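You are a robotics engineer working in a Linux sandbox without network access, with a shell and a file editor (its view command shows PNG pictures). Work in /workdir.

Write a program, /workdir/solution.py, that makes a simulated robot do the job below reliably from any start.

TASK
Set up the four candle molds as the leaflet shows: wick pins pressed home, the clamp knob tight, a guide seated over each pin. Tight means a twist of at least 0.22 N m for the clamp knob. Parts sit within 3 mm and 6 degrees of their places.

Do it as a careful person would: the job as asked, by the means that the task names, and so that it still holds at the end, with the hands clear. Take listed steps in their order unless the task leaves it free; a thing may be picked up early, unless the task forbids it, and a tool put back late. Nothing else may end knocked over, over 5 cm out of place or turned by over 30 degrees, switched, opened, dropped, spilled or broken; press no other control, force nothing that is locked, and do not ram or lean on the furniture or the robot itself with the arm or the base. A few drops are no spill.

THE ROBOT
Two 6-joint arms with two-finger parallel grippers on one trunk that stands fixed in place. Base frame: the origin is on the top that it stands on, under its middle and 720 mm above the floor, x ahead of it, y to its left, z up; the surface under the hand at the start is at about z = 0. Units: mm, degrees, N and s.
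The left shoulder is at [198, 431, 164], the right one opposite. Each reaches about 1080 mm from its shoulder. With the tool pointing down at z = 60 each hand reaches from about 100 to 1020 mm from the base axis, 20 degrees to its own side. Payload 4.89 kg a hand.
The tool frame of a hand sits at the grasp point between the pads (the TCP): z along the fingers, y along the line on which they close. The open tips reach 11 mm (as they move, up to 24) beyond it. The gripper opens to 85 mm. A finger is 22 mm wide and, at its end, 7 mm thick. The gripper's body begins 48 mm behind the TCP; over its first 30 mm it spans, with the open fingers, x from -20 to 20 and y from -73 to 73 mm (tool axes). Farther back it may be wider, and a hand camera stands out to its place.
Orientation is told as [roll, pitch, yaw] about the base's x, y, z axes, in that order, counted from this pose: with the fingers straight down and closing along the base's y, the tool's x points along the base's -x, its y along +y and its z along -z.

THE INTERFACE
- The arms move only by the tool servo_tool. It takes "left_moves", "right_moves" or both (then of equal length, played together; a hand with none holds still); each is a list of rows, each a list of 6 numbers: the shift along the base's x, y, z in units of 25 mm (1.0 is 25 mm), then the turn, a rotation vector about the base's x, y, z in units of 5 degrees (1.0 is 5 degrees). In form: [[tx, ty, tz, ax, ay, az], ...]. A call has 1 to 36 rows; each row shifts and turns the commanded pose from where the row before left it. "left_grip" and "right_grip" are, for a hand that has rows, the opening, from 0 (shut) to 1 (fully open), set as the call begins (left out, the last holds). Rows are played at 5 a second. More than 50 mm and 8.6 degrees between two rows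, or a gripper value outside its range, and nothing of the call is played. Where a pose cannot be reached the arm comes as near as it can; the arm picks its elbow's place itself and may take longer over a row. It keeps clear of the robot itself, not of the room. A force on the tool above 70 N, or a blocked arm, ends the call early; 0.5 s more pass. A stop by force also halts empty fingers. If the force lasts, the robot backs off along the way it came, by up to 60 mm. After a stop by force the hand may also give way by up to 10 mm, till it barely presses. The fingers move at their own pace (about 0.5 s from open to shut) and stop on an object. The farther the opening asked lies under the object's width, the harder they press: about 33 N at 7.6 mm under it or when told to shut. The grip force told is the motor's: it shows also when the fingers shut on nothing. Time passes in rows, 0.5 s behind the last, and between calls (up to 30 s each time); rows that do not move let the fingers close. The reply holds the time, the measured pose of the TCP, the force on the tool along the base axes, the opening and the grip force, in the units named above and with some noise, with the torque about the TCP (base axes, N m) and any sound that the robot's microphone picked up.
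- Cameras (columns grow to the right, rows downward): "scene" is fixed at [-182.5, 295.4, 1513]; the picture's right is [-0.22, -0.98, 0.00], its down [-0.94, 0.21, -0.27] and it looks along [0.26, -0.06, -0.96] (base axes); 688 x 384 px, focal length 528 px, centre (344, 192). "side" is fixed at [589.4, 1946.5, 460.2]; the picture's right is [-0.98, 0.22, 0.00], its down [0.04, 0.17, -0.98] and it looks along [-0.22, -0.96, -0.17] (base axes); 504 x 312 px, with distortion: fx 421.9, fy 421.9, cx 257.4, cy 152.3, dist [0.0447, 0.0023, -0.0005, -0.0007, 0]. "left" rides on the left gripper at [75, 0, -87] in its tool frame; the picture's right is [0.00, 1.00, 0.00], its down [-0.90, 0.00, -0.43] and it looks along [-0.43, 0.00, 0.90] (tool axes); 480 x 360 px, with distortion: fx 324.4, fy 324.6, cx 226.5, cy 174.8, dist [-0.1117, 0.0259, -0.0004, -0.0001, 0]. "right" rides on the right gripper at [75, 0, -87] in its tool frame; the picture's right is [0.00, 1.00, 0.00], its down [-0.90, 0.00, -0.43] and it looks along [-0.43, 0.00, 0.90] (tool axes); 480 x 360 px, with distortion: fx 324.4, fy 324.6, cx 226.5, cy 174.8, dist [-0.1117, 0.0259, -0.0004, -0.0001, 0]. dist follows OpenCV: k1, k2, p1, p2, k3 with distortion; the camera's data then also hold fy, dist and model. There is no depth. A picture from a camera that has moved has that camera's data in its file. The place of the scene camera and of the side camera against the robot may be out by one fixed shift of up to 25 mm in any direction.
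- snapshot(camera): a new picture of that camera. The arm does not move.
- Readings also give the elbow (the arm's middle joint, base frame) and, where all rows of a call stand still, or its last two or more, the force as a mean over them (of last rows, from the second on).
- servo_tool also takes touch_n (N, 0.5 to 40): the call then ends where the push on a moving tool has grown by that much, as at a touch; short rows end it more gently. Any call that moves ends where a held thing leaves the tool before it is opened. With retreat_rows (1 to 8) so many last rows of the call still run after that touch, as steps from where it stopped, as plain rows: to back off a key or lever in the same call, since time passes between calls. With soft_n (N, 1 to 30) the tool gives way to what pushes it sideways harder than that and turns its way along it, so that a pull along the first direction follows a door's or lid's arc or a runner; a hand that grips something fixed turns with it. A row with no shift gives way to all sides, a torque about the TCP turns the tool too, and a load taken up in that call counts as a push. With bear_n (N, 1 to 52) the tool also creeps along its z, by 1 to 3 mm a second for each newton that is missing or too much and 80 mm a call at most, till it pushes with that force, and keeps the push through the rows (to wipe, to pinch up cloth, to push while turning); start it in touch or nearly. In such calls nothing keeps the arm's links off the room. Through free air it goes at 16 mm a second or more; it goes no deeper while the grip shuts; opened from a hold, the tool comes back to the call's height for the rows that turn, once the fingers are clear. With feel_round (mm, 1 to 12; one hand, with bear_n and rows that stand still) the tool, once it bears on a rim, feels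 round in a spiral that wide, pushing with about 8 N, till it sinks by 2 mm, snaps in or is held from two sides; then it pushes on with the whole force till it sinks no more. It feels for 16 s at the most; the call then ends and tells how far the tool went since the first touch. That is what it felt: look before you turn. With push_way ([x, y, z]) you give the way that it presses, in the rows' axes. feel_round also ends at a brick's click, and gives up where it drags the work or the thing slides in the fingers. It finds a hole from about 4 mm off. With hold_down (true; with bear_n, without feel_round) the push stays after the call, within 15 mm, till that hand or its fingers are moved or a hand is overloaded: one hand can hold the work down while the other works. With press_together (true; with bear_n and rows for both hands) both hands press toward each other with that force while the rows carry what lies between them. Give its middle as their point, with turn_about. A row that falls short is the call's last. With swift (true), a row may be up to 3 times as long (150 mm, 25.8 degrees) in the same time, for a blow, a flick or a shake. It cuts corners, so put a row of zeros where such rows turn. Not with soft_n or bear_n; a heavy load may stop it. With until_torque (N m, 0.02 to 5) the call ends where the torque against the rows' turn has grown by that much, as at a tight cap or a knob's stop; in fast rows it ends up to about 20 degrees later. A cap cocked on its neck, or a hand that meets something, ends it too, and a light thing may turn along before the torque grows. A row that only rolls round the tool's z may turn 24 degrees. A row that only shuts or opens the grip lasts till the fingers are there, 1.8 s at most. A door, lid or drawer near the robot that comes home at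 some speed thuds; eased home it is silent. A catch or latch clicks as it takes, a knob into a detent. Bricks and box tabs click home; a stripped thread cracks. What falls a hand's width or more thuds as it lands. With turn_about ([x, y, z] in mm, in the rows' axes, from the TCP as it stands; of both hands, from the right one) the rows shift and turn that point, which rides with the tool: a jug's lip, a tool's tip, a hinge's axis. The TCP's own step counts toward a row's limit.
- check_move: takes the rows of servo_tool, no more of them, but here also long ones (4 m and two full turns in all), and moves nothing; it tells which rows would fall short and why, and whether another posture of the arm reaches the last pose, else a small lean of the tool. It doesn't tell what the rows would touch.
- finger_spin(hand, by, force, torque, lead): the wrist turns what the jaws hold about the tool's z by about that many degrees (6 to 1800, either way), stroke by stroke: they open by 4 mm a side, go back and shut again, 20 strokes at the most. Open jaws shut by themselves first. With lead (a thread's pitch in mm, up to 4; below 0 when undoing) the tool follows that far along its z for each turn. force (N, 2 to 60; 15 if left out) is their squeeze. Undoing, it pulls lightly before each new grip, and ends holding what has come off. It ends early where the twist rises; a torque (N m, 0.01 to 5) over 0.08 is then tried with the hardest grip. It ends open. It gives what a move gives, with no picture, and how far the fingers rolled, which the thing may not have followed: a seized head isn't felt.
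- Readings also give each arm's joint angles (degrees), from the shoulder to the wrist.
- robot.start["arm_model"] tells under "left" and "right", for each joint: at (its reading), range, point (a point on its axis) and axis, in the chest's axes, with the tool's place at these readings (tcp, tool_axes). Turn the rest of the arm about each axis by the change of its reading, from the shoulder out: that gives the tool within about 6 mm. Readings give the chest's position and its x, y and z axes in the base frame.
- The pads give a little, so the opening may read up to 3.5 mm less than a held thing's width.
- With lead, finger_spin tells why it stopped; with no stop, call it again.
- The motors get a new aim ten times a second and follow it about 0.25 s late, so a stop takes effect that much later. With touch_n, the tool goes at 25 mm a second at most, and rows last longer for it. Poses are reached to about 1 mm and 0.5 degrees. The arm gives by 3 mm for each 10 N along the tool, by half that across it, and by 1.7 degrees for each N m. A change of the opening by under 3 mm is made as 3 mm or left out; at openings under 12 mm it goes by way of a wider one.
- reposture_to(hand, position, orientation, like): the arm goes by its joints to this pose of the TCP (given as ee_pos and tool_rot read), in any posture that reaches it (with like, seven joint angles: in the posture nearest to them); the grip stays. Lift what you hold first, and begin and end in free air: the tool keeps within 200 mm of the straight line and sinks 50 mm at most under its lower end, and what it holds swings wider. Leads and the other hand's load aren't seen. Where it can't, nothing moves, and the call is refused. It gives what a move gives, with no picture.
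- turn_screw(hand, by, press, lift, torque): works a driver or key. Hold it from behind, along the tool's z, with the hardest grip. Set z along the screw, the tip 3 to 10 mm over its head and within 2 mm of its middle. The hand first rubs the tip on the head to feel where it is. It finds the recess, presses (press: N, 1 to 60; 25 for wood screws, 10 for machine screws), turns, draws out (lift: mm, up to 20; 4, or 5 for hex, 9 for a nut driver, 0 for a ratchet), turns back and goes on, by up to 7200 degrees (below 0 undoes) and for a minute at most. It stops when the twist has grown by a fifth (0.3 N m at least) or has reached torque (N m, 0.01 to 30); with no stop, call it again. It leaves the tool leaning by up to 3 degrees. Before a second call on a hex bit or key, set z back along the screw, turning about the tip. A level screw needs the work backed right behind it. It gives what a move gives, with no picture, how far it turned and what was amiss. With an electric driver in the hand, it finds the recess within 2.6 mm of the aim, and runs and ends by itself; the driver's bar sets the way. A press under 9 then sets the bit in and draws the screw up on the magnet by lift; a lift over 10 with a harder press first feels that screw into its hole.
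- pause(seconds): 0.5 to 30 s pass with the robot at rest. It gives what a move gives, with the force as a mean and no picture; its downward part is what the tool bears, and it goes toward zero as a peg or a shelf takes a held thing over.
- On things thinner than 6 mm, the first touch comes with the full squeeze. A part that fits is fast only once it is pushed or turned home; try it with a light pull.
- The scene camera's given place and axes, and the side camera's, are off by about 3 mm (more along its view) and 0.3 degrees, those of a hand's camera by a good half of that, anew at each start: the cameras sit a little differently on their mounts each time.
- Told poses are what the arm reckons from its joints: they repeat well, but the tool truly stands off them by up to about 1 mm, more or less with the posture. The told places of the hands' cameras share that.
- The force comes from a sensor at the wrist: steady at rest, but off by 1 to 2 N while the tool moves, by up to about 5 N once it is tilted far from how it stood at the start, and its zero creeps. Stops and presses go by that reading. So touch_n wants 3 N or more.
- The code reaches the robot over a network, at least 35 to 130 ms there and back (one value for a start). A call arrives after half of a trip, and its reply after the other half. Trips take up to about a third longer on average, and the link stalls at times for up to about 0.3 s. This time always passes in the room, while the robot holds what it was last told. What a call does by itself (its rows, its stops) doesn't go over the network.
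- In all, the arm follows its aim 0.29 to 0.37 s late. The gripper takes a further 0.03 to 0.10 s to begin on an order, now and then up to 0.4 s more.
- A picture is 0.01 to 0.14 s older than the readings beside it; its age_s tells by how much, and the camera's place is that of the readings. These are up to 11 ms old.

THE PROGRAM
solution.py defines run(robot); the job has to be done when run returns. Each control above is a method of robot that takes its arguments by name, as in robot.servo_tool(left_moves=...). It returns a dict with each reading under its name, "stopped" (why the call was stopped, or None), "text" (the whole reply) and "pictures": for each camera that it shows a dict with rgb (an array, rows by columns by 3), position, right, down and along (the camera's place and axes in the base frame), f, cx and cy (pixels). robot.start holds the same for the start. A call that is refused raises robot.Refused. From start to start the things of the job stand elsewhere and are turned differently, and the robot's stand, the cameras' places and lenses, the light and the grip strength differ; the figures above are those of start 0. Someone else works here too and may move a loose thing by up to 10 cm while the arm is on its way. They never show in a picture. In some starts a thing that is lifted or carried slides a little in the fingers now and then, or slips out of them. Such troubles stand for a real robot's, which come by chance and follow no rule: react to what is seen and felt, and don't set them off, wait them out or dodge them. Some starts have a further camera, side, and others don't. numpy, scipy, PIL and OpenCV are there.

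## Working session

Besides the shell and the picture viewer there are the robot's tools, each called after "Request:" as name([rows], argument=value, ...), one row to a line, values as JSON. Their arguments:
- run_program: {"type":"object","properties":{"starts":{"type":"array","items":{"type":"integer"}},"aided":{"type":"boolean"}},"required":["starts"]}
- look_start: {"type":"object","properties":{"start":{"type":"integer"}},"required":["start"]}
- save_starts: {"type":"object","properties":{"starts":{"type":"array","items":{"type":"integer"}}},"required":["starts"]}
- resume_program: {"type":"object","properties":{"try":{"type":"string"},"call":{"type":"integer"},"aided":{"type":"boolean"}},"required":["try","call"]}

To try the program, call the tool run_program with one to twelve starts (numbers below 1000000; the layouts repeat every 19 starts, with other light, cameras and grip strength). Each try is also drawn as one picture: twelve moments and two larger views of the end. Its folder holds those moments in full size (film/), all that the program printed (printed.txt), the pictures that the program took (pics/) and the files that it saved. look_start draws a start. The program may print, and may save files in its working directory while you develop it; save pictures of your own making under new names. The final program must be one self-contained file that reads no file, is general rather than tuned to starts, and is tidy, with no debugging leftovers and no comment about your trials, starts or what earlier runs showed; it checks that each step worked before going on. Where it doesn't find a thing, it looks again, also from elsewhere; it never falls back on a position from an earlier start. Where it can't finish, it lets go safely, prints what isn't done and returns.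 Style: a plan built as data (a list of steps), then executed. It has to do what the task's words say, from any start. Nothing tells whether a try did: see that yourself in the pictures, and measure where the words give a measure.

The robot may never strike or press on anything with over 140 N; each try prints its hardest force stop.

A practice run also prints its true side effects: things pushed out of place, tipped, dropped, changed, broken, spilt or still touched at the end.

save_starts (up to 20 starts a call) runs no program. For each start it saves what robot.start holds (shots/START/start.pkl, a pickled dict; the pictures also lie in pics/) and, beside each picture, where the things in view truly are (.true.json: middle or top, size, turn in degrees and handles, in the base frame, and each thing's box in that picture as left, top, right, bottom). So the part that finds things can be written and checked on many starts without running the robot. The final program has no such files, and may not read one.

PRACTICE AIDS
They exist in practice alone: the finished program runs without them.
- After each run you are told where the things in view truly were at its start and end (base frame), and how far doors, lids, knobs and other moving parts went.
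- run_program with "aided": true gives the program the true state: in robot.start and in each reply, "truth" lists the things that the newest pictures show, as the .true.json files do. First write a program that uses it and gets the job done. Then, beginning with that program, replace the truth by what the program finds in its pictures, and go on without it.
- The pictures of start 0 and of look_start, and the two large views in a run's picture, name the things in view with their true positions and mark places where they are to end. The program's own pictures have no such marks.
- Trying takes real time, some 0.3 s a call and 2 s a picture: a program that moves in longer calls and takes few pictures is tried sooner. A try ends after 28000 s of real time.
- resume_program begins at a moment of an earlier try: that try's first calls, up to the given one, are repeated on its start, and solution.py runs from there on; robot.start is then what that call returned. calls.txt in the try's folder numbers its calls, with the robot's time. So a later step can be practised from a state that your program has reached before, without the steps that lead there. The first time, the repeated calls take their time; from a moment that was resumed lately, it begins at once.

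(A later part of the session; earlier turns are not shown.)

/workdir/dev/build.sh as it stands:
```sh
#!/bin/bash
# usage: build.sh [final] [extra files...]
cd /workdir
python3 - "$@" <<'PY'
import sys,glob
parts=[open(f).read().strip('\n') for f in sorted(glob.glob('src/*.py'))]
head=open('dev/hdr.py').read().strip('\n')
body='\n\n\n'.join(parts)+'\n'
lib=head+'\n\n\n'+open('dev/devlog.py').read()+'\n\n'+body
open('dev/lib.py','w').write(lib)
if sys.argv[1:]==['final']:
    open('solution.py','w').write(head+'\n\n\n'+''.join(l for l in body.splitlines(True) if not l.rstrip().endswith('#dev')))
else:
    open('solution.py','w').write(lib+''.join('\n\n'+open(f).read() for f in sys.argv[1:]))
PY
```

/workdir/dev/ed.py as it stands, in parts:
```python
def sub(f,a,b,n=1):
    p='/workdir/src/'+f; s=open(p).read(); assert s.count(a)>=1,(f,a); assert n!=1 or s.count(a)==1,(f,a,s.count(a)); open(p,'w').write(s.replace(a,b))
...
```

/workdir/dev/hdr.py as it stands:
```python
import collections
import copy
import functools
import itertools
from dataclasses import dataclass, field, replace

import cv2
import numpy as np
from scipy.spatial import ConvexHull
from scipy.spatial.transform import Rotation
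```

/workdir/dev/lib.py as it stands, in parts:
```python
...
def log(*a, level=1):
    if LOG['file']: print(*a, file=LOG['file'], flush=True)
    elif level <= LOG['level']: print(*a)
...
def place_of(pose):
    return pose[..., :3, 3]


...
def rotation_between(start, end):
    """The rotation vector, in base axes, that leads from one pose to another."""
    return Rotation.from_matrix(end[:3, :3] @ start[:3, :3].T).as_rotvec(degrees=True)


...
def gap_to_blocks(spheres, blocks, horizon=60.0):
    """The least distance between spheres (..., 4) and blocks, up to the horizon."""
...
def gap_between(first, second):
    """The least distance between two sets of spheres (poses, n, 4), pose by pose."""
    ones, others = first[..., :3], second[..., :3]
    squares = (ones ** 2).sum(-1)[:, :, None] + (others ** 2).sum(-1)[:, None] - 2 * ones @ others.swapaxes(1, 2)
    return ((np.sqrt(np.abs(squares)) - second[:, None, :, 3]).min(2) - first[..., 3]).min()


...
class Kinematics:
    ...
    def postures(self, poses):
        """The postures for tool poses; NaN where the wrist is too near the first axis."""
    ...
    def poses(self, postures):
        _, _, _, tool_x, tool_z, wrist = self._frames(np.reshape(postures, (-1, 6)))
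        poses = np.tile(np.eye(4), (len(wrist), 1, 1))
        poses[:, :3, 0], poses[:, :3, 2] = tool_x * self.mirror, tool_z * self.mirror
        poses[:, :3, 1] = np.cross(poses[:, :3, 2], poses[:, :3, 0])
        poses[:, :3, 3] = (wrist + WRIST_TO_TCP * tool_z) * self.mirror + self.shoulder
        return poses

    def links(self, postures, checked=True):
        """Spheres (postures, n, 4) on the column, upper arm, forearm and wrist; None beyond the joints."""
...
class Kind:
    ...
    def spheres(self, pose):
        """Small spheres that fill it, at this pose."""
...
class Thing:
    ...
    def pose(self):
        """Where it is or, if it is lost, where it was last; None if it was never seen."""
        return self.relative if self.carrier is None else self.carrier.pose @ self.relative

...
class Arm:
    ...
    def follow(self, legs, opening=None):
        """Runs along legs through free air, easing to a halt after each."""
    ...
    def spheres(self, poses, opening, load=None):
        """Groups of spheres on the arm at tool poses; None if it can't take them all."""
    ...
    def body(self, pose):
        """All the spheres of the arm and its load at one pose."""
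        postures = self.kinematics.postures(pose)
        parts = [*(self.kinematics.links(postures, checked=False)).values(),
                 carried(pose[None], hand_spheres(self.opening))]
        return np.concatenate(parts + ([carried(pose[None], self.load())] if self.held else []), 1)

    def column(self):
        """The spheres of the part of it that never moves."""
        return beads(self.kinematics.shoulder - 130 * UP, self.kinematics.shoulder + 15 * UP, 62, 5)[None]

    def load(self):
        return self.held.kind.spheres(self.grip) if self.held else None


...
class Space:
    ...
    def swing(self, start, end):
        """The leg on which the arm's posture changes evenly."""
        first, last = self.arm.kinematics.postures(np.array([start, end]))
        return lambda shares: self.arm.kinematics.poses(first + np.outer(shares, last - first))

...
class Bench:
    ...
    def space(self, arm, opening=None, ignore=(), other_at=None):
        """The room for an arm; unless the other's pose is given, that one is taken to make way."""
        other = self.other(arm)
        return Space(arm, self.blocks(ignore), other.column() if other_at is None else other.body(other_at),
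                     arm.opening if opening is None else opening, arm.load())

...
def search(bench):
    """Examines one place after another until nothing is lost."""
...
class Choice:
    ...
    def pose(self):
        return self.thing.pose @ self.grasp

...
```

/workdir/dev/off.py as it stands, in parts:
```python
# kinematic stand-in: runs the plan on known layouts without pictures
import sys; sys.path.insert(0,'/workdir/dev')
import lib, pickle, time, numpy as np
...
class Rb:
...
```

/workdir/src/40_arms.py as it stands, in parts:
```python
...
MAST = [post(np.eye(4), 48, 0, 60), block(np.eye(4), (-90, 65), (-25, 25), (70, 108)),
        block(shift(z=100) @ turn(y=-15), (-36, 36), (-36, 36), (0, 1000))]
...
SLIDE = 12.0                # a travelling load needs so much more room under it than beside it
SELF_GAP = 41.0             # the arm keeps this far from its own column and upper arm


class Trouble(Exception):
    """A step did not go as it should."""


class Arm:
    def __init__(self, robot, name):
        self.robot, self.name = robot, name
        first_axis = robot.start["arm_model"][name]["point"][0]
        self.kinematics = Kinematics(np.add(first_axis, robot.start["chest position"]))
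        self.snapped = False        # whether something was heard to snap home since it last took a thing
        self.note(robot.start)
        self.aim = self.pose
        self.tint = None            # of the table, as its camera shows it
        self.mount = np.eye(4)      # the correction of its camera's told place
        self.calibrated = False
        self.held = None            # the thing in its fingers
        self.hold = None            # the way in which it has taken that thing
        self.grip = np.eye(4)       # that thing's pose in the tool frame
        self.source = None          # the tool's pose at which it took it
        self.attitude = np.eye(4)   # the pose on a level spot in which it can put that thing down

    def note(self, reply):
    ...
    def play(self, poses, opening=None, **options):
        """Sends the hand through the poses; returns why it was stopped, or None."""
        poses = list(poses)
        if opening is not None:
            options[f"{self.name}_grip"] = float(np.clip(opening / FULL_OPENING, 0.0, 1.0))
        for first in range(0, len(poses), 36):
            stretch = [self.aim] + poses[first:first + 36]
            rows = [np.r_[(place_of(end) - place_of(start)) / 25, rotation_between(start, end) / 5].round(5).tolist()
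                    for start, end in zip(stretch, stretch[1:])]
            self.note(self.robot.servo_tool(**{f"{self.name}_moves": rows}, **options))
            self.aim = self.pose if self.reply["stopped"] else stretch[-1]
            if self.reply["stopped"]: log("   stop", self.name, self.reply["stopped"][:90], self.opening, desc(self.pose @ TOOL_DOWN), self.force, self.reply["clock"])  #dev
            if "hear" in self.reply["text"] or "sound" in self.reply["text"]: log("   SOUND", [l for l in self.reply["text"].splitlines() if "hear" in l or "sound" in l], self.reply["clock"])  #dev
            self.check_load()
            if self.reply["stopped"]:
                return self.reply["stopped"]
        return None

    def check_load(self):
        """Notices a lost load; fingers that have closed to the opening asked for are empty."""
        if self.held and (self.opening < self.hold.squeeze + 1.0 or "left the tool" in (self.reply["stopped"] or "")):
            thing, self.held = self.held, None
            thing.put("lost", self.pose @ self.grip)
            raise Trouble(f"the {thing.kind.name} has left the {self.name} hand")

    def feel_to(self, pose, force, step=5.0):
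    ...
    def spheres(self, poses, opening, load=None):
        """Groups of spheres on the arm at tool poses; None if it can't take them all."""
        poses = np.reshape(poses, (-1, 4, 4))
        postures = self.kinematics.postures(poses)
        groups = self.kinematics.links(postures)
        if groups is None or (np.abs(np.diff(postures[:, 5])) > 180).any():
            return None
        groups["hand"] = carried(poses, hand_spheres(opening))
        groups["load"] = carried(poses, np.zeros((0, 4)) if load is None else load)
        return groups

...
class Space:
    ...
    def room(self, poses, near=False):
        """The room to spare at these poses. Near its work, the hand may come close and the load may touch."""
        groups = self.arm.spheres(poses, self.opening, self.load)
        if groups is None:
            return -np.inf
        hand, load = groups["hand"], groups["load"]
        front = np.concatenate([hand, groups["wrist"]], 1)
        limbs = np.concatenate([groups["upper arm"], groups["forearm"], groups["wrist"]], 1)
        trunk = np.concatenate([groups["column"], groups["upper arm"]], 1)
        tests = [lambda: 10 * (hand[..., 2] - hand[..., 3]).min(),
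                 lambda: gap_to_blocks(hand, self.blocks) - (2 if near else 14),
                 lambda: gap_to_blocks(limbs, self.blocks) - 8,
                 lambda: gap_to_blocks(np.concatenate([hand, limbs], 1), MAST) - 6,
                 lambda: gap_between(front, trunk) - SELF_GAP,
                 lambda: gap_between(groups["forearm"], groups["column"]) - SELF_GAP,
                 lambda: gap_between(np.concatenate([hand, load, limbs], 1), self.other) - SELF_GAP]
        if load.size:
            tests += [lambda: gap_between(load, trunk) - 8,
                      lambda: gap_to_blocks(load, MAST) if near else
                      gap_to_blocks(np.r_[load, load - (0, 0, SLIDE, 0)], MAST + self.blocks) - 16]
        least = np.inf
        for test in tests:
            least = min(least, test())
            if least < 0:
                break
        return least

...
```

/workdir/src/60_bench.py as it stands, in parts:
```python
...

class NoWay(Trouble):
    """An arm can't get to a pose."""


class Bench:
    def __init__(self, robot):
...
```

View /workdir/runs/031_start47/film.png

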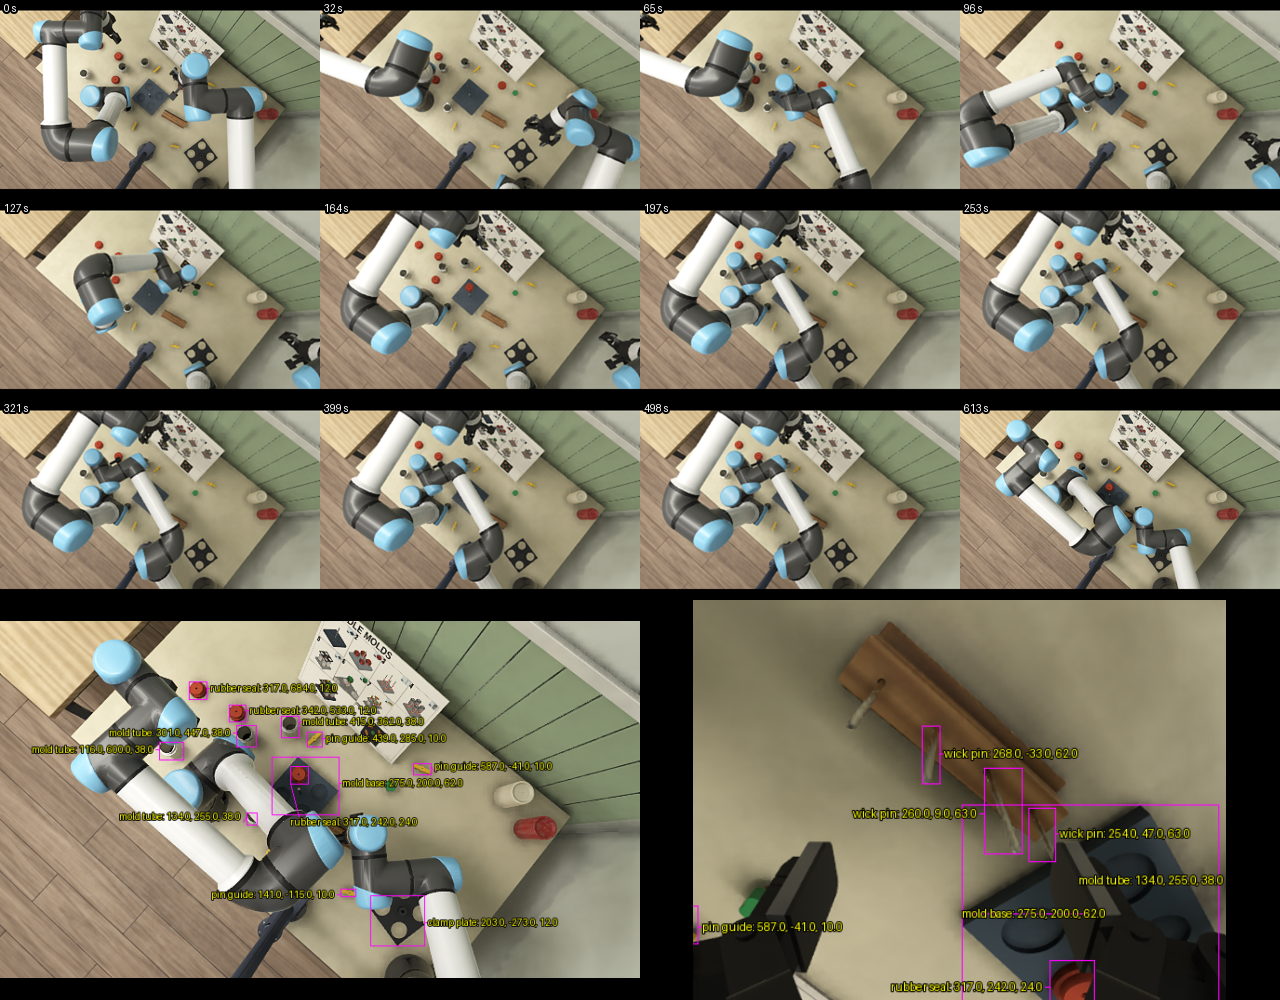

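```bash
cd /workdir/dev; cat > /tmp/e.py <<'EOF'
import sys; sys.path.insert(0,'/workdir/dev')
from ed import *
A='40_arms.py'
sub(A,'''SELF_GAP = 41.0             # the arm keeps this far from its own column and upper arm


class Trouble(Exception):
    """A step did not go as it should."""
''','''SELF_GAP = 41.0             # the arm keeps this far from its own column and upper arm
ELBOW_GAP = 36.0            # and its elbow this far from the mast


class Trouble(Exception):
    """A step did not go as it should."""


class NoWay(Trouble):
    """An arm can't get to a pose."""


def short_row(reply):
    """The number of the first row that a reply says is out of reach; 0 if there is none."""
    found = re.search(r"\\(row (\\d+):", reply["text"])
    return int(found[1]) if found else 0
''')
sub(A,'''        self.aim = self.pose
        self.tint = None ''','''        self.aim = self.pose
        self.barred = []            # postures that the robot has said it can't take
        self.tint = None ''')
sub(A,'''            self.note(self.robot.servo_tool(**{f"{self.name}_moves": rows}, **options))
            self.aim = self.pose if self.reply["stopped"] else stretch[-1]
''','''            moves = {f"{self.name}_moves": rows}
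            if len(rows) > 5 and "bear_n" not in options:
                self.check_reach(self.robot.check_move(**moves), stretch)
            self.note(self.robot.servo_tool(**moves, **options))
            self.aim = self.pose if self.reply["stopped"] or short_row(self.reply) else stretch[-1]
''')
sub(A,'''            self.check_load()
            if self.reply["stopped"]:
                return self.reply["stopped"]
        return None
''','''            self.check_load()
            self.check_reach(self.reply, stretch)
            if self.reply["stopped"]:
                return self.reply["stopped"]
        return None

    def check_reach(self, reply, poses):
        if row := short_row(reply):
            log("   SHORT", self.name, "stopped" in reply and "clock" in reply, [l for l in reply["text"].splitlines() if "(row" in l], self.kinematics.postures(poses[row]).round())  #dev
            self.barred.append(self.kinematics.postures(poses[row])[0])
            raise NoWay(f"the {self.name} arm can't go where it is sent")
''')
sub(A,'''        if groups is None or (np.abs(np.diff(postures[:, 5])) > 180).any():
            return None
''','''        if (groups is None or (np.abs(np.diff(postures[:, 5])) > 180).any()
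                or any((np.abs(postures - other)[:, :3] < (2.5, 25, 25)).all(1).any() for other in self.barred)):
            return None
''')
sub(A,'''                 lambda: gap_between(front, trunk) - SELF_GAP,
''','''                 lambda: gap_to_blocks(groups["upper arm"], MAST) - ELBOW_GAP,
                 lambda: gap_between(front, trunk) - SELF_GAP,
''')
sub('60_bench.py','''class NoWay(Trouble):
    """An arm can't get to a pose."""


''','')
EOF
cat ed.py; python3 /tmp/e.py; sed -i 's/^import itertools/import itertools\nimport re/' hdr.py; ./build.sh; time OMP_NUM_THREADS=1 python3 off.py 9 5 6 18 1
```

```text
def sub(f,a,b,n=1):
    p='/workdir/src/'+f; s=open(p).read(); assert s.count(a)>=1,(f,a); assert n!=1 or s.count(a)==1,(f,a,s.count(a)); open(p,'w').write(s.replace(a,b))
def between(f,a,b,new):
    p='/workdir/src/'+f; s=open(p).read(); i=s.index(a); j=s.index(b,i) if b else len(s); open(p,'w').write(s[:i]+new+s[j:])
9 ok seL seL seL seR1 > seL piL piL piR piR tuL tuR tuL1 > tuL tuL1 > tuL plR1 > plR knL guL guL guL guR rows 820s cpu 26s
5 FAIL seat pin guide 4: no pin guide can be brought to its place seL seL seL1 > seL tuL1 > seL1 > seL piL piL piR piR tuL tuL tuL tuL1 > tuL plR1 > plR knL guL guR guL2 > guL rows 807s cpu 41s
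6 ok seR seR seL seL1 > seL piL piR piR piR tuL tuL tuL tuL1 > tuL plR knL guL guL guR guL2 > guL rows 777s cpu 21s
18 ok seR seL seL seL piL piL piR piR tuL tuR tuL tuL1 > tuL plR knL guL guL guR guR1 > guR rows 747s cpu 18s
1 ok seL seL seR seL1 > seL piR piR piR piR tuL tuL tuL tuL1 > tuL plR1 > plR knR guR guR guR guR rows 768s cpu 21s
real	2m6.948s
user	2m5.961s
sys	0m0.281s
```

```bash
cd /workdir; cat > dev/probe.py <<'EOF'
def run(robot):
    bench=Bench(robot); out=[]
    def rows(arm,poses):
        st=[arm.aim]+list(poses)
        return [np.r_[(place_of(e)-place_of(s))/25,rotation_between(s,e)/5].round(5).tolist() for s,e in zip(st,st[1:])]
    for arm in bench.arms[::-1]:
        other=bench.other(arm)
        K=arm.kinematics
        sp=bench.space(other)
        other.follow([sp.swing(other.aim,other.kinematics.poses(np.array([-12,400,750,0,0,-10.]))[0])])
        arm.follow([sp.__class__(arm,[],None,85,None).swing(arm.aim,K.poses(np.array([35,500,480,0,0,0.]))[0])])
        p0=K.postures(arm.aim)[0]
        for reach in (700,740,780,810,840,865,890):
            for height in (110,160,220,300):
                a=np.array([62,reach,height,0,0,-90.]); 
                if K.links(a) is None: continue
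                m=a.copy(); m[0]=45
                P=[(p0+m)/2,m,(m+a)/2,a]+[a+(d,0,0,0,0,0) for d in np.arange(1,33)*0.5]
                T=K.poses(np.array(P))
                try: t=robot.check_move(**{arm.name+'_moves':rows(arm,T)})['text']
                except robot.Refused as e: t='REF '+str(e)
                out.append((arm.name,reach,height,np.array(P),t,other.pose))
    pickle.dump(out,open('chk.pkl','wb'))
EOF
dev/build.sh dev/probe.py
```

```text
(no output)
```

Request:
run_program(starts=[8])

```text
start 8: the program ran to its end; ended at 24 s after 56 calls; force stops 0; side effects: none; picture: runs/035_start8/film.png
truly, at the start (base frame, mm): mold base middle [362.0, 0.0, 62.0], turned 179.0 degrees; rubber seal middle [106.0, 160.0, 12.0], turned 137.0 degrees; mold tube middle [274.0, 140.0, 38.0], turned -97.0 degrees; pin guide middle [330.0, -295.0, 10.0], turned 137.0 degrees; rubber seal middle [180.0, 41.0, 12.0], turned 116.0 degrees; mold tube middle [398.0, 179.0, 38.0], turned -91.0 degrees; pin guide middle [312.0, -167.0, 10.0], turned -117.0 degrees; rubber seal middle [179.0, 282.0, 12.0], turned -110.0 degrees; mold tube middle [314.0, 273.0, 38.0], turned 155.0 degrees; pin guide middle [201.0, -46.0, 10.0], turned 168.0 degrees; rubber seal middle [201.0, 435.0, 12.0], turned -98.0 degrees; mold tube middle [362.0, 442.0, 38.0], turned 97.0 degrees; pin guide middle [381.0, -214.0, 10.0], turned 142.0 degrees; clamp plate middle [265.0, -448.0, 12.0], turned 23.0 degrees; wick pin middle [142.0, -126.0, 63.0], turned -73.0 degrees; wick pin middle [154.0, -164.0, 63.0], turned -73.0 degrees
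truly, at the end (base frame, mm): mold base middle [362.0, 0.0, 62.0], turned 179.0 degrees; rubber seal middle [106.0, 160.0, 12.0], turned 137.0 degrees; mold tube middle [274.0, 140.0, 38.0], turned -97.0 degrees; pin guide middle [330.0, -295.0, 10.0], turned 137.0 degrees; rubber seal middle [180.0, 41.0, 12.0], turned 116.0 degrees; mold tube middle [398.0, 179.0, 38.0], turned -91.0 degrees; pin guide middle [312.0, -167.0, 10.0], turned -117.0 degrees; rubber seal middle [179.0, 282.0, 12.0], turned -110.0 degrees; mold tube middle [314.0, 273.0, 38.0], turned 155.0 degrees; pin guide middle [201.0, -46.0, 10.0], turned 168.0 degrees; rubber seal middle [201.0, 435.0, 12.0], turned -98.0 degrees; mold tube middle [362.0, 442.0, 38.0], turned 97.0 degrees; pin guide middle [381.0, -214.0, 10.0], turned 142.0 degrees; clamp plate middle [265.0, -448.0, 12.0], turned 23.0 degrees; wick pin middle [142.0, -126.0, 63.0], turned -73.0 degrees; wick pin middle [154.0, -164.0, 63.0], turned -73.0 degrees
```

```bash
cd /workdir/dev; cat > /tmp/q.py <<'EOF'
import sys,re; sys.path.insert(0,'/workdir/dev')
from off import *
b=Bench(Rb(8))
for name,reach,height,P,t,op in pickle.load(open('/workdir/runs/035_start8/chk.pkl','rb')):
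    arm=b.arms[name=='right']; K=arm.kinematics
    m=re.search(r'\(row (\d+): ([^;]*); short by ([\d.]+)',t)
    if not m: print(name,reach,height,t[:50]); continue
    i=int(m[1])-1
    if i<4: print(name,reach,height,'early',i,m[2]); continue
    c=P[i].copy(); c[0]-=0.25
    T=K.poses(c); g=arm.spheres(T[0],85); oc=b.other(arm).column()
    ob=b.other(arm).body(op)
    print(name,reach,height,'h %.1f'%c[0],m[2][-12:],m[3],'mast',round(gap_to_blocks(g['upper arm'],MAST,200)),g['upper arm'][0][-1,:3].round(),'other',[round(gap_between(g[k],ob)) for k in ('wrist','hand')],'col',[round(gap_between(g[k],oc)) for k in ('wrist','hand')])
EOF
OMP_NUM_THREADS=1 python3 /tmp/q.py
```

```text
right 700 110 h 65.8 he other arm 4.0 mast 66 [  40. -112.  490.] other [14, 30] col [118, 118]
right 700 160 h 65.2 he other arm 5.0 mast 77 [  34. -130.  506.] other [9, 37] col [133, 124]
right 700 220 h 65.2 he other arm 7.0 mast 87 [  26. -148.  520.] other [-4, 25] col [157, 132]
right 700 300 early 3 the arm would meet the other arm
right 740 110 h 67.2 he other arm 6.0 mast 50 [ 42. -89. 466.] other [-3, 35] col [91, 91]
right 740 160 h 66.8 he other arm 4.0 mast 59 [  38. -104.  482.] other [-6, 31] col [108, 97]
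right 740 220 h 65.8 he other arm 6.0 mast 70 [  36. -119.  497.] other [-6, 35] col [145, 119]
right 740 300 early 3 the arm would meet the other arm
right 780 110 h 67.2 he other arm 7.0 mast 44 [ 52. -65. 439.] other [-3, 56] col [88, 88]
right 780 160 h 66.8 he other arm 5.0 mast 49 [ 49. -78. 454.] other [-6, 50] col [106, 95]
right 780 220 h 65.8 he other arm 7.0 mast 58 [ 50. -90. 468.] other [-6, 58] col [144, 118]
right 780 300 early 3 the arm would meet the other arm
right 810 110 h 67.8 he other arm 10.0 mast 38 [ 56. -47. 414.] other [-9, 66] col [84, 84]
right 810 160 h 66.8 he other arm 4.0 mast 45 [ 58. -57. 429.] other [-6, 67] col [109, 98]
right 810 220 h 65.8 he other arm 6.0 mast 53 [ 60. -67. 441.] other [-7, 75] col [148, 122]
right 810 300 early 3 the arm would meet the other arm
right 840 110 h 68.2 he other arm 8.0 mast 33 [ 60. -28. 384.] other [-5, 76] col [84, 84]
right 840 160 h 67.2 he other arm 7.0 mast 40 [ 64. -37. 398.] other [-3, 79] col [110, 99]
right 840 220 h 66.2 he other arm 10.0 mast 47 [ 68. -42. 407.] other [-6, 90] col [148, 121]
right 840 300 h 62.2 he other arm 6.0 mast 68 [ 96. -40. 400.] other [25, 115] col [242, 191]
right 865 110 h 69.2 he other arm 7.0 mast 25 [ 59. -12. 352.] other [-1, 77] col [79, 79]
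right 865 160 h 68.2 he other arm 9.0 mast 32 [ 64. -18. 364.] other [-1, 79] col [105, 94]
right 865 220 h 66.8 he other arm 8.0 mast 40 [ 74. -20. 367.] other [1, 101] col [150, 117]
right 890 110 h 68.8 robot's body 6.0 mast 16 [ 70.   5. 309.] other [23, 93] col [91, 93]
left 700 110 h 65.8 he other arm 4.0 mast 66 [ 40. 112. 490.] other [13, 30] col [118, 118]
left 700 160 h 65.2 he other arm 5.0 mast 77 [ 34. 130. 506.] other [8, 37] col [133, 124]
left 700 220 h 65.2 he other arm 7.0 mast 87 [ 26. 148. 520.] other [-4, 24] col [157, 132]
left 700 300 early 3 the arm would meet the other arm
left 740 110 h 67.2 he other arm 5.0 mast 50 [ 42.  89. 466.] other [-3, 35] col [91, 91]
left 740 160 h 66.8 he other arm 4.0 mast 59 [ 38. 104. 482.] other [-6, 31] col [108, 97]
left 740 220 h 65.8 he other arm 6.0 mast 70 [ 36. 119. 497.] other [-6, 34] col [145, 119]
left 740 300 early 3 the arm would meet the other arm
left 780 110 h 67.2 he other arm 7.0 mast 44 [ 52.  65. 439.] other [-3, 56] col [88, 88]
left 780 160 h 66.8 he other arm 5.0 mast 49 [ 49.  78. 454.] other [-6, 50] col [106, 95]
left 780 220 h 65.8 he other arm 7.0 mast 58 [ 50.  90. 468.] other [-6, 57] col [144, 118]
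left 780 300 early 3 the arm would meet the other arm
left 810 110 h 67.8 he other arm 10.0 mast 38 [ 56.  47. 414.] other [-9, 66] col [84, 84]
left 810 160 h 66.8 he other arm 4.0 mast 45 [ 58.  57. 429.] other [-7, 67] col [109, 98]
left 810 220 h 65.8 he other arm 6.0 mast 53 [ 60.  67. 441.] other [-7, 74] col [148, 122]
left 810 300 early 3 the arm would meet the other arm
left 840 110 h 68.2 he other arm 8.0 mast 33 [ 60.  28. 384.] other [-5, 76] col [84, 84]
left 840 160 h 67.2 he other arm 7.0 mast 40 [ 64.  37. 398.] other [-4, 79] col [110, 99]
left 840 220 h 65.8 he other arm 4.0 mast 50 [ 71.  43. 407.] other [-1, 95] col [155, 128]
left 840 300 h 62.2 he other arm 6.0 mast 68 [ 96.  40. 400.] other [24, 115] col [242, 191]
left 865 110 h 69.2 he other arm 8.0 mast 25 [ 59.  12. 352.] other [-2, 77] col [79, 79]
left 865 160 h 68.2 he other arm 9.0 mast 32 [ 64.  18. 364.] other [-1, 79] col [105, 94]
left 865 220 h 66.8 he other arm 9.0 mast 40 [ 74.  20. 367.] other [0, 101] col [150, 117]
left 890 110 h 68.8 robot's body 5.0 mast 16 [ 70.  -5. 309.] other [22, 93] col [91, 93]
```

```bash
cd /workdir/dev; sed -i 's/^ELBOW_GAP = 36.0/ELBOW_GAP = 20.0/' ../src/40_arms.py; ./build.sh; time OMP_NUM_THREADS=1 python3 off.py 9 5; grep -n "" ../runs/031_start46/log.txt | sed -n '/stand mold tube 2/,$p' | grep -v "sighting\|backed" | cut -c1-170 | head -50
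```

```text
9 ok seL seL seL seR1 > seL piL piL piR piR tuL tuR tuL tuL1 > tuL plR1 > plR knL guL guL guL guR rows 799s cpu 22s
5 ok seL seL seL1 > seL tuL > seL1 > seL piL piL piR piR tuL tuL tuL tuL1 > tuL plR1 > plR knL guL guR guR2 > guL guL2 > guL rows 889s cpu 42s
179:== stand mold tube 2 565 real 630 cpu 23
180:take mold tube left (274.1 140.5 70.6 | 0.0 0.0 -135.0) 0 78.0 [0. 0. 1.] 565.0
181:  [v051 left]
182:  sight mold tube (-0.3 -0.4 0.0 | 0.0 0.0 0.0) 0.82 1.0
183:  [v052 left]
184:  sight mold tube (-0.2 -0.1 0.0 | 0.0 0.0 0.0) 0.81 1.0
185:  closed 53.5 30.4 [-0.2   0.06  1.11] (274.3 140.1 70.0 | 0.1 0.0 -135.2)
186:   stop left stopped in row 33 (left hand): the held thing left the tool; the commanded pose is now the 42.0 (321.3 44.1 229.3 | 0.1 0.1 -46.6) [0.33 0.24 0.51] 589.5
187:   SOUND ['heard: thud'] 589.5
188:!! stand mold tube 2: the mold tube has left the left hand
189:== find what is lost 590 real 652 cpu 24
190:  examine [322.  44. 197.]
191:  [v053 left]
192:  [v054 left]
193:  [v055 left]
194:  [v056 right]
195:  sight mold base (-0.3 -0.1 0.0 | 0.0 0.0 -0.2) 0.85 1.0
196:  sight mold tube (0.2 0.7 0.0 | 0.0 0.0 0.0) 0.91 0.96
197:  sight pin guide (0.3 1.4 0.0 | 0.0 0.0 0.1) 0.93 1.0
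200:  [v057 left]
201:  [v058 left]
202:  examine [460. -31.   0.]
203:  [v059 right]
204:  [v060 right]
205:  [v061 right]
206:  [v062 left]
207:  sight mold base (-0.1 -0.3 0.0 | 0.0 0.0 0.1) 0.77 0.83
208:  sight mold tube (-0.9 1.4 0.0 | 0.0 0.0 0.0) 0.97 0.77
211:   fit mold tube (544.1 -87.2 27.7 | -82.9 22.3 -96.6) 83 0.31 0.29 155 True
212:   fit mold tube (618.5 -103.7 51.6 | 105.6 21.6 -95.8) 104 0.27 0.28 164 False
213:   fit mold tube (530.0 -90.6 42.5 | -117.4 -42.1 -70.6) 110 0.26 0.43 227 False
214:  examine [421. -95.   0.]
215:  [v063 right]
216:  [v064 right]
217:  [v065 right]
218:  [v066 left]
219:  sight mold base (0.2 1.1 0.0 | 0.0 0.0 -0.0) 0.81 1.0
220:  sight mold tube (-1.1 0.6 0.0 | 0.0 0.0 -0.0) 0.91 0.96
221:  sight clamp knob (0.2 -0.9 0.0 | 0.0 0.0 -0.1) 0.86 1.0
222:  sight pin guide (0.3 0.6 0.0 | 0.0 0.0 0.2) 0.95 1.0
223:  sight pin guide (-0.8 0.2 0.0 | 0.0 0.0 -0.1) 0.98 0.75
229:   fit mold tube (577.0 -92.9 80.9 | -170.6 -7.7 100.9) 168 0.19 0.44 264 True
230:   fit mold tube (563.0 -102.9 79.1 | -175.8 13.3 -81.7) 166 0.25 0.63 370 True
231:   fit mold tube (561.8 -84.8 6.5 | -8.4 5.5 -105.9) 10 0.22 0.53 328 True
232:  examine [339. 249.   0.]
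233:  [v067 left]
234:  [v068 left]
235:  [v069 left]
236:  [v070 right]
237:  sight mold tube (-0.7 0.0 0.0 | 0.0 0.0 0.0) 0.82 1.0
real	1m4.443s
user	1m4.145s
sys	0m0.195s
```

```bash
cd /workdir/dev; cat ../src/20_vision.py
```

```text
# ---------------------------------------------------------------------------
# Pictures, and fitting a shape's edges to them.
# ---------------------------------------------------------------------------

CLIPPED = 246   # a colour this bright may truly be brighter still
# Weights on a picture's colours, once these are divided by the table's colour.
CHANNELS = {"dark": (-1 / 3, -1 / 3, -1 / 3), "light": (1 / 3, 1 / 3, 1 / 3), "either": (1 / 3, 1 / 3, 1 / 3),
            "red": (1, -1, 0), "yellow": (0.5, 0.5, -1), "green": (-1, 1, 0), "wood": (1, 0, -1),
            "slate": (-2.3, -0.3, 2), "paper": (0, 0, 1), "shaded": (1 / 9, 1 / 9, 1 / 9)}


def ramp(values, start, end):
    return np.clip((values - start) / (end - start), 0.0, 1.0)


def coolness(red, blue, light):
    """How much bluer than the table a pixel is, beyond what glare makes it."""
    return blue - red - 0.1 * ramp(light, 1.0, 1.3)


def thinness(light):
    """How clearly a pixel lies on the middle of a thin line, dark or bright, from 0 to 1."""
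    image, (y, x), strength = np.log(light + 0.2), np.mgrid[-14:15, -14:15], 0 * light
    for angle in np.radians(range(0, 180, 15)):
        lengthwise, across = x * np.cos(angle) + y * np.sin(angle), y * np.cos(angle) - x * np.sin(angle)
        window = np.exp(-0.5 * ((lengthwise / 6) ** 2 + (across / 2.3) ** 2))
        even, odd = window * np.cos(across * np.pi / 4), window * np.sin(across * np.pi / 4)
        even -= window * even.sum() / window.sum()
        odd -= window * across * (odd * across).sum() / (window * across ** 2).sum()
        strength = np.maximum(strength, np.hypot(cv2.filter2D(image, -1, even), cv2.filter2D(image, -1, odd)))
    return strength / (cv2.dilate(strength, np.ones((7, 7), np.uint8)) + 4 * max(np.percentile(strength, 30), 0.05))


# How much a pixel looks like a material, from its red and blue tints and its brightness.
MATERIALS = {
    "table": lambda red, blue, light: (ramp(np.hypot(red, blue), 0.2, 0.14) * ramp(light, 0.3, 0.45)
                                       * ramp(coolness(red, blue, light), 0.07, 0.02)),
    "red": lambda red, blue, light: ramp(red, 0.42, 0.62),
    "yellow": lambda red, blue, light: ramp(blue + 1.5 * red, -0.14, -0.28) * ramp(red, -0.2, -0.1),
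    "green": lambda red, blue, light: ramp(red, -0.22, -0.38) * ramp(blue, 0.05, -0.05),
    "slate": lambda red, blue, light: ramp(blue - red, 0.2, 0.32) * ramp(blue, 0.05, 0.12),
    "black": lambda red, blue, light: ramp(light, 0.52, 0.38) * ramp(abs(red), 0.4, 0.3),
    "wood": lambda red, blue, light: ramp(red - blue, 0.22, 0.36) * ramp(abs(blue + 1.5 * red - 0.2), 0.45, 0.3),
    "metal": lambda red, blue, light: (ramp(coolness(red, blue, light), 0.02, 0.07)
                                       * ramp(blue - red, 0.34, 0.24) * ramp(light, 0.3, 0.45)),
    "hollow": lambda red, blue, light: ramp(light, 0.8, 0.5) * ramp(abs(blue - red), 0.36, 0.24),
    "tubing": lambda *colour: np.maximum(MATERIALS["metal"](*colour), MATERIALS["hollow"](*colour)),
    "wire": lambda red, blue, light: ramp(thinness(light), 0.15, 0.85),
    "paper": lambda red, blue, light: ramp(blue - red, 0.035, 0.08) * ramp(light, 0.55, 0.7)}


def camera_pose(picture):
    left, _, right = np.linalg.svd(np.array([picture["right"], picture["down"], picture["along"]], float).T)
    pose = shift(*picture["position"])
    pose[:3, :3] = left @ right
    return pose


def tints_of(colours):
    """The logarithms of red and blue against green, which shade leaves alone."""
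    return np.log((colours[..., ::2] + 0.02) / (colours[..., 1:2] + 0.02))


def table_tint(picture):
    """The commonest tint of the table's middle, which shows this camera's cast."""
    view = View(picture, (0.0, 0.0))
    points = brick(range(60, 480, 6), range(-480, 480, 6), (0,))
    columns, rows = view.pixels(points[view.sees(points)]).round().astype(int).T
    colours, unclipped = cv2.blur(view.colours, (5, 5))[rows, columns], picture["rgb"][rows, columns].max(1) < CLIPPED
    colours = colours[unclipped] if unclipped.sum() > 300 else colours
    tints = tints_of(colours[colours.mean(1) > 0.6 * np.percentile(colours.mean(1), 75)])
    tint = np.median(tints, 0)
    for width in (0.1, 0.06, 0.04):
        near = tints[length(tints - tint) < width]
        tint = np.median(near, 0) if len(near) > 50 else tint
    return tint


class View:
    """A picture with its camera, its colours taken against the table's."""

    def __init__(self, picture, tint, mount=np.eye(4)):
        self.pose = camera_pose(picture) @ mount
        self.focal = np.array([picture["f"], picture.get("fy", picture["f"])], float)
        self.centre = np.array([picture["cx"], picture["cy"]], float)
        self.distortion = np.array(picture.get("dist", np.zeros(5)), float)
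        colours = picture["rgb"].astype(np.float32) / (170 * np.exp([tint[0], 0, tint[1]])).astype(np.float32)
        colours = np.where(picture["rgb"] >= CLIPPED, colours.max(2, keepdims=True), colours)
        self.clipped = picture["rgb"].max(2) >= CLIPPED
        coarse = cv2.blur(colours, (3, 3))[::3, ::3]
        table = coarse.mean(2)[(length(tints_of(coarse)) < 0.06) & (coarse.mean(2) > 0.45)]
        self.colours = colours / np.float32(np.percentile(table, 60) if len(table) > 200 else 1.0)
        self.size = np.array(colours.shape[1::-1])
        self.blind = np.zeros(colours.shape[:2], np.uint8)      # where the robot is in the way
        self.depth = np.full(colours.shape[:2], np.inf)         # of the things known to be in it
        self.surface = None                                     # the points of them or the table that it shows
        self.materials = {}

    @property
    def eye(self):
        return place_of(self.pose)

    def channel(self, name):
        return self.colours @ np.array(CHANNELS[name], np.float32)

    def material(self, name):
        if name not in self.materials:
            colours = cv2.GaussianBlur(self.colours, (0, 0), 0.7)
            likeness = MATERIALS[name](*np.moveaxis(tints_of(colours), 2, 0), colours.mean(2))
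            if name == "paper":     # its tint is lost where it is clipped, but it outshines the table
                likeness = np.maximum(likeness, self.clipped * ramp(colours.mean(2), 0.95, 1.15))
            self.materials[name] = likeness
        return self.materials[name]

    def local(self, points):
        return (np.asarray(points, float) - self.eye) @ self.pose[:3, :3]

    def lens(self, local):
        """Pixels of points in the camera's frame; what is far outside the field stays outside."""
        flat = local[..., :2] / np.maximum(local[..., 2:], 1e-3)
        flat = flat / np.maximum(length(flat)[..., None] / 3.0, 1.0)
        x, y = flat[..., 0], flat[..., 1]
        k1, k2, p1, p2, k3 = self.distortion
        r = np.minimum(x * x + y * y, 2.0)
        gain = 1 + r * (k1 + r * (k2 + r * k3))
        return np.stack([x * gain + 2 * p1 * x * y + p2 * (r + 2 * x * x),
                         y * gain + p1 * (r + 2 * y * y) + 2 * p2 * x * y], -1) * self.focal + self.centre

    def pixels(self, points):
        return self.lens(self.local(points))

    def rays(self):
        """The direction of each pixel in the base frame, one unit deep."""
        matrix = np.array([[self.focal[0], 0, self.centre[0]], [0, self.focal[1], self.centre[1]], [0, 0, 1]])
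        pixels = np.indices(self.blind.shape, float)[::-1].reshape(2, -1).T.copy()
        flat = cv2.undistortPoints(pixels[:, None], matrix, self.distortion)[:, 0]
        return (np.c_[flat, np.ones(len(flat))] @ self.pose[:3, :3].T).reshape(*self.blind.shape, 3)

    def sample(self, image, points, border=3):
        """An image's values where it shows these points, and which of them it does show."""
        local = self.local(points)
        pixels = self.lens(local)
        inside = ((pixels >= border) & (pixels < self.size - 1 - border)).all(-1)
        columns, rows = np.moveaxis(np.clip(pixels, 0, self.size - 1).round().astype(int), -1, 0)
        in_front = (local[..., 2] > 0) & (local[..., 2] < self.depth[rows, columns] + 4)
        return image[rows, columns], inside & in_front & (self.blind[rows, columns] == 0)

    def sees(self, points, border=3):
        return self.sample(self.blind, points, border)[1]

    def read(self, image, pixels):
        """An image's values at pixels (rows, columns, 2), between its own."""
        return cv2.remap(image, pixels.astype(np.float32), None, cv2.INTER_CUBIC, borderMode=cv2.BORDER_REPLICATE)

    def silhouette(self, bodies, grow=0):
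        """The mask of convex bodies, each given by its corners in the base frame."""
        mask = np.zeros_like(self.blind)
        for corners in bodies:
            local = self.local(corners)
            local = local[local[:, 2] > 10]
            if len(local) >= 3:
                flat = np.c_[local[:, :2] / local[:, 2:], np.ones(len(local))]
                hull = flat[cv2.convexHull(flat[:, :2].astype(np.float32), returnPoints=False)[:, 0]]
                outline = np.linspace(hull, np.roll(hull, -1, 0), 6, endpoint=False, axis=1).reshape(-1, 3)
                cv2.fillPoly(mask, [np.round(self.lens(outline) * 8).astype(np.int32)], 1, shift=3)
        return cv2.dilate(mask, np.ones((2 * grow + 1,) * 2, np.uint8)) if grow else mask

    def without(self, mask):
        """The same picture with more of it left out."""
        view = copy.copy(self)
        view.blind = self.blind | mask
        return view

    def among(self, solids):
        """The same picture, knowing that these solids, each given with its pose, stand in it."""
        view, rays = copy.copy(self), self.rays()
        depth = np.full(self.blind.shape, np.inf)
        for solid, pose in solids:
            covered = self.silhouette([apply(pose, solid.corners)]) > 0
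            eye, points = (apply(inverse(pose), points) for points in (self.eye, self.eye + rays[covered]))
            depth[covered] = np.minimum(depth[covered], solid.entered(eye, points, 0))
        view.surface = self.eye + rays * np.minimum(depth, self.eye[2] / np.maximum(-rays[..., 2], 0.05))[..., None]
        view.depth = cv2.erode(depth, np.ones((5, 5), np.uint8))
        return view


class Solid:
    """A convex body; its outline stands out in the channel, or it only hides things."""

    def __init__(self, corners, channel=None):
        self.corners, self.channel = np.asarray(corners, float), channel
        self.planes = np.unique(ConvexHull(self.corners).equations.round(5), axis=0)

    def entered(self, eye, points, inset):
        """How far along the rays from the eye to the points the body begins; inf where they miss it."""
        room = -(self.planes[:, :3] @ eye + self.planes[:, 3] + inset)
        slope = (points - eye) @ self.planes[:, :3].T
        share = room / np.where(np.abs(slope) < 1e-9, 1e-9, slope)
        first = np.where(slope < 0, share, -np.inf).max(1)
        return np.where(first < np.where(slope >= 0, share, np.inf).min(1), first, np.inf)


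@dataclass
class Rim:
    """A level circle whose inside stands out in a channel, or only where it is seen through the bore's other end."""
    radius: float
    centre: tuple
    channel: str
    other_end: float = None

    @property
    def corners(self):
        return circle(self.radius, self.centre[2], *self.centre[:2])

    def in_sight(self, eye, points):
        if self.other_end is None:
            return np.ones(len(points), bool)
        crossing = eye + (points - eye) * (self.other_end - eye[2]) / (self.centre[2] - eye[2])
        return length(crossing[:, :2] - self.centre[:2]) < self.radius


def bore(radius, x, y, low, high, channel):
    return [Rim(radius, (x, y, low), channel, high), Rim(radius, (x, y, high), channel, low)]


@dataclass
class Shape:
    solids: list
    rims: list = field(default_factory=list)

    def __add__(self, other):
        return Shape(self.solids + other.solids, self.rims + other.rims)

    def moved(self, pose):
        """The shape at a pose; for its rims' sake, that has to be an upright one."""
        rise = pose[2, 3]
        return Shape([Solid(apply(pose, solid.corners), solid.channel) for solid in self.solids],
                     [Rim(rim.radius, apply(pose, rim.centre), rim.channel, rim.other_end and rim.other_end + rise)
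                      for rim in self.rims])

    @property
    def corners(self):
        return np.vstack([solid.corners for solid in self.solids])

    @property
    def middle(self):
        return (self.corners.min(0) + self.corners.max(0)) / 2

    def hiding(self):
        """The shape without edges of its own."""
        return Shape([Solid(solid.corners) for solid in self.solids])

    def mask(self, pose, view, grow=3):
        """What it hides of a picture."""
        mask = view.silhouette([apply(pose, solid.corners) for solid in self.solids], grow)
        bores = [rim for rim in self.rims if rim.other_end is not None]
        for ends in zip(bores[::2], bores[1::2]):
            through = np.minimum(*(view.silhouette([apply(pose, rim.corners)]) for rim in ends))
            mask &= 1 - cv2.erode(through, np.ones((2 * grow + 1,) * 2, np.uint8))
        return mask

    def edges(self, pose, view, spacing=3.0):
        """For each outline and rim: points on its visible stretches, their tangents (own frame), its channel."""
        eye = apply(inverse(pose), view.eye)
        for owner in [solid for solid in self.solids if solid.channel] + self.rims:
            corners, is_rim = owner.corners, isinstance(owner, Rim)
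            local = view.local(apply(pose, corners))
            if local[:, 2].min() < 15:
                continue
            flat = (local[:, :2] / local[:, 2:] * view.focal).astype(np.float32)
            order = np.arange(len(flat)) if is_rim else cv2.convexHull(flat, returnPoints=False)[:, 0]
            if cv2.contourArea(flat[order], oriented=True) < 0:
                order = order[::-1]
            following = np.roll(order, -1)
            spans = length(flat[following] - flat[order]).astype(float)
            ends = np.cumsum(spans)
            marks = np.arange(spacing / 2, ends[-1], max(spacing, ends[-1] / 400))
            side = np.searchsorted(ends, marks)
            tangents = (corners[following] - corners[order])[side]
            points = corners[following][side] - tangents * ((ends[side] - marks) / spans[side])[:, None]
            keep = owner.in_sight(eye, points) if is_rim else np.ones(len(points), bool)
            for solid in self.solids:
                if not is_rim and solid is not owner and solid.channel == owner.channel:
                    keep &= solid.entered(eye, points, -0.3) == np.inf
                elif solid is not owner and not (is_rim and owner.other_end is not None and solid.channel):
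                    keep &= solid.entered(eye, points, 0.3) >= 0.999
            if keep.any():
                yield points[keep], tangents[keep], owner.channel


@dataclass
class Fit:
    pose: np.ndarray
    match: float            # the share of the visible edges that lie on the picture's edges
    seen: float             # the share of the edges that the pictures could show
    points: int             # how many points of them that is
    mount: np.ndarray       # the correction of the camera's place, where that was fitted too

    @property
    def merit(self):
        return self.match * min(1.0, self.seen / 0.65)

    def good(self, match=0.6, seen=0.3):
        return self.match >= match and self.seen >= seen


def nearest_edges(shape, pose, view, reach):
    """Pairs the shape's edge points with the picture's edges within so many pixels across them."""
    found, total = [], 0
    steps = np.arange(-reach - 1.5, reach + 1.6, 0.5)
    for points, tangents, channel in shape.edges(pose, view):
        total += len(points)
        pixels, keep = view.pixels(apply(pose, points)), view.sees(apply(pose, points))
        if not keep.any():
            continue
        points, pixels = points[keep], pixels[keep]
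        along = view.pixels(apply(pose, points + 1e-3 * tangents[keep])) - pixels
        along /= length(along)[:, None] + 1e-12
        outward = np.c_[along[:, 1], -along[:, 0]]
        image = view.channel(channel)
        across = pixels[:, None] + steps[:, None] * outward[:, None]
        profile = sum(view.read(image, across + aside * along[:, None]) for aside in (-1, 0, 1)) / 3
        drop = profile[:, :-2] - profile[:, 2:]
        drop = (drop[:, :-2] + 2 * drop[:, 1:-1] + drop[:, 2:]) / 4
        drop = np.abs(drop) if channel in ("either", "shaded") else drop
        peaks = (drop[:, 1:-1] >= drop[:, :-2]) & (drop[:, 1:-1] >= drop[:, 2:])
        merit = peaks * drop[:, 1:-1] * np.exp(-0.5 * (steps[3:-3] / reach) ** 2)
        best, rows = merit.argmax(1) + 1, np.arange(len(points))
        before, peak, after = drop[rows, best - 1], drop[rows, best], drop[rows, best + 1]
        offset = steps[best + 2] + 0.25 * (before - after) / np.minimum(before - 2 * peak + after, -1e-6)
        weight = np.where(merit.max(1) > 0, np.clip((peak - 0.008) / 0.04, 0, 1), 0)
        found.append((points, pixels + outward * np.clip(offset, -reach, reach)[:, None], outward, weight))
    if not found:
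        return np.zeros((0, 3)), np.zeros((0, 2)), np.zeros((0, 2)), np.zeros(0), total
    return (*map(np.concatenate, zip(*found)), total)


def fit_shape(shape, guess, views, slack, reaches=(8, 4, 2, 2), pivot=None, mount_slack=(0,) * 6):
    """Moves a shape till its edges lie on those of the pictures.

    slack says how far it may shift along and turn about the axes of pivot (by default the base's axes at
    the shape's origin); mount_slack the same for the camera on its mount.
    """
    pivot = shift(*place_of(guess)) if pivot is None else pivot
    relative = inverse(pivot) @ guess
    spread = np.array([*slack, *mount_slack, 0.3], float)
    free = np.nonzero(spread)[0]
    values = np.zeros(13)

    def state(values):
        return (pivot @ shift(*values[:3]) @ turn(*values[3:6]) @ relative,
                shift(*values[6:9]) @ turn(*values[9:12]))

    def misses(values, pairs):
        pose, mount = state(values)
        return np.concatenate([
            ((view.lens(apply(inverse(view.pose @ mount) @ pose, points)) - edges) * outward).sum(1) + values[12]
            for view, (points, edges, outward, _, _) in zip(views, pairs)])

    for reach in reaches:
        pose, mount = state(values)
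        remounted = [copy.copy(view) for view in views]
        for view in remounted:
            view.pose = view.pose @ mount
        pairs = [nearest_edges(shape, pose, view, reach) for view in remounted]
        strength = np.concatenate([pair[3] for pair in pairs])
        if strength.sum() < 5:
            return Fit(pose, 0.0, len(strength) / max(1, sum(pair[4] for pair in pairs)), len(strength), mount)
        miss = misses(values, pairs)
        slopes = np.stack([(misses(values + 0.01 * np.eye(13)[i], pairs) - miss) / 0.01 for i in free], 1)
        step = np.zeros(len(free))
        for width in (1.0, 0.5, 0.3, 0.25, 0.25):
            weight = strength / (1 + ((miss + slopes @ step) / (reach * width)) ** 2)
            normal = slopes.T @ (slopes * weight[:, None]) + np.diag(spread[free] ** -2.0)
            step = -np.linalg.solve(normal, slopes.T @ (weight * miss) + values[free] / spread[free] ** 2)
        values[free] += step
    hits = (np.abs(misses(values, pairs)) < 1.0) & (strength > 0.15)
    pose, mount = state(values)
    return Fit(pose, float(hits.mean()), len(hits) / sum(pair[4] for pair in pairs), len(hits), mount)
```

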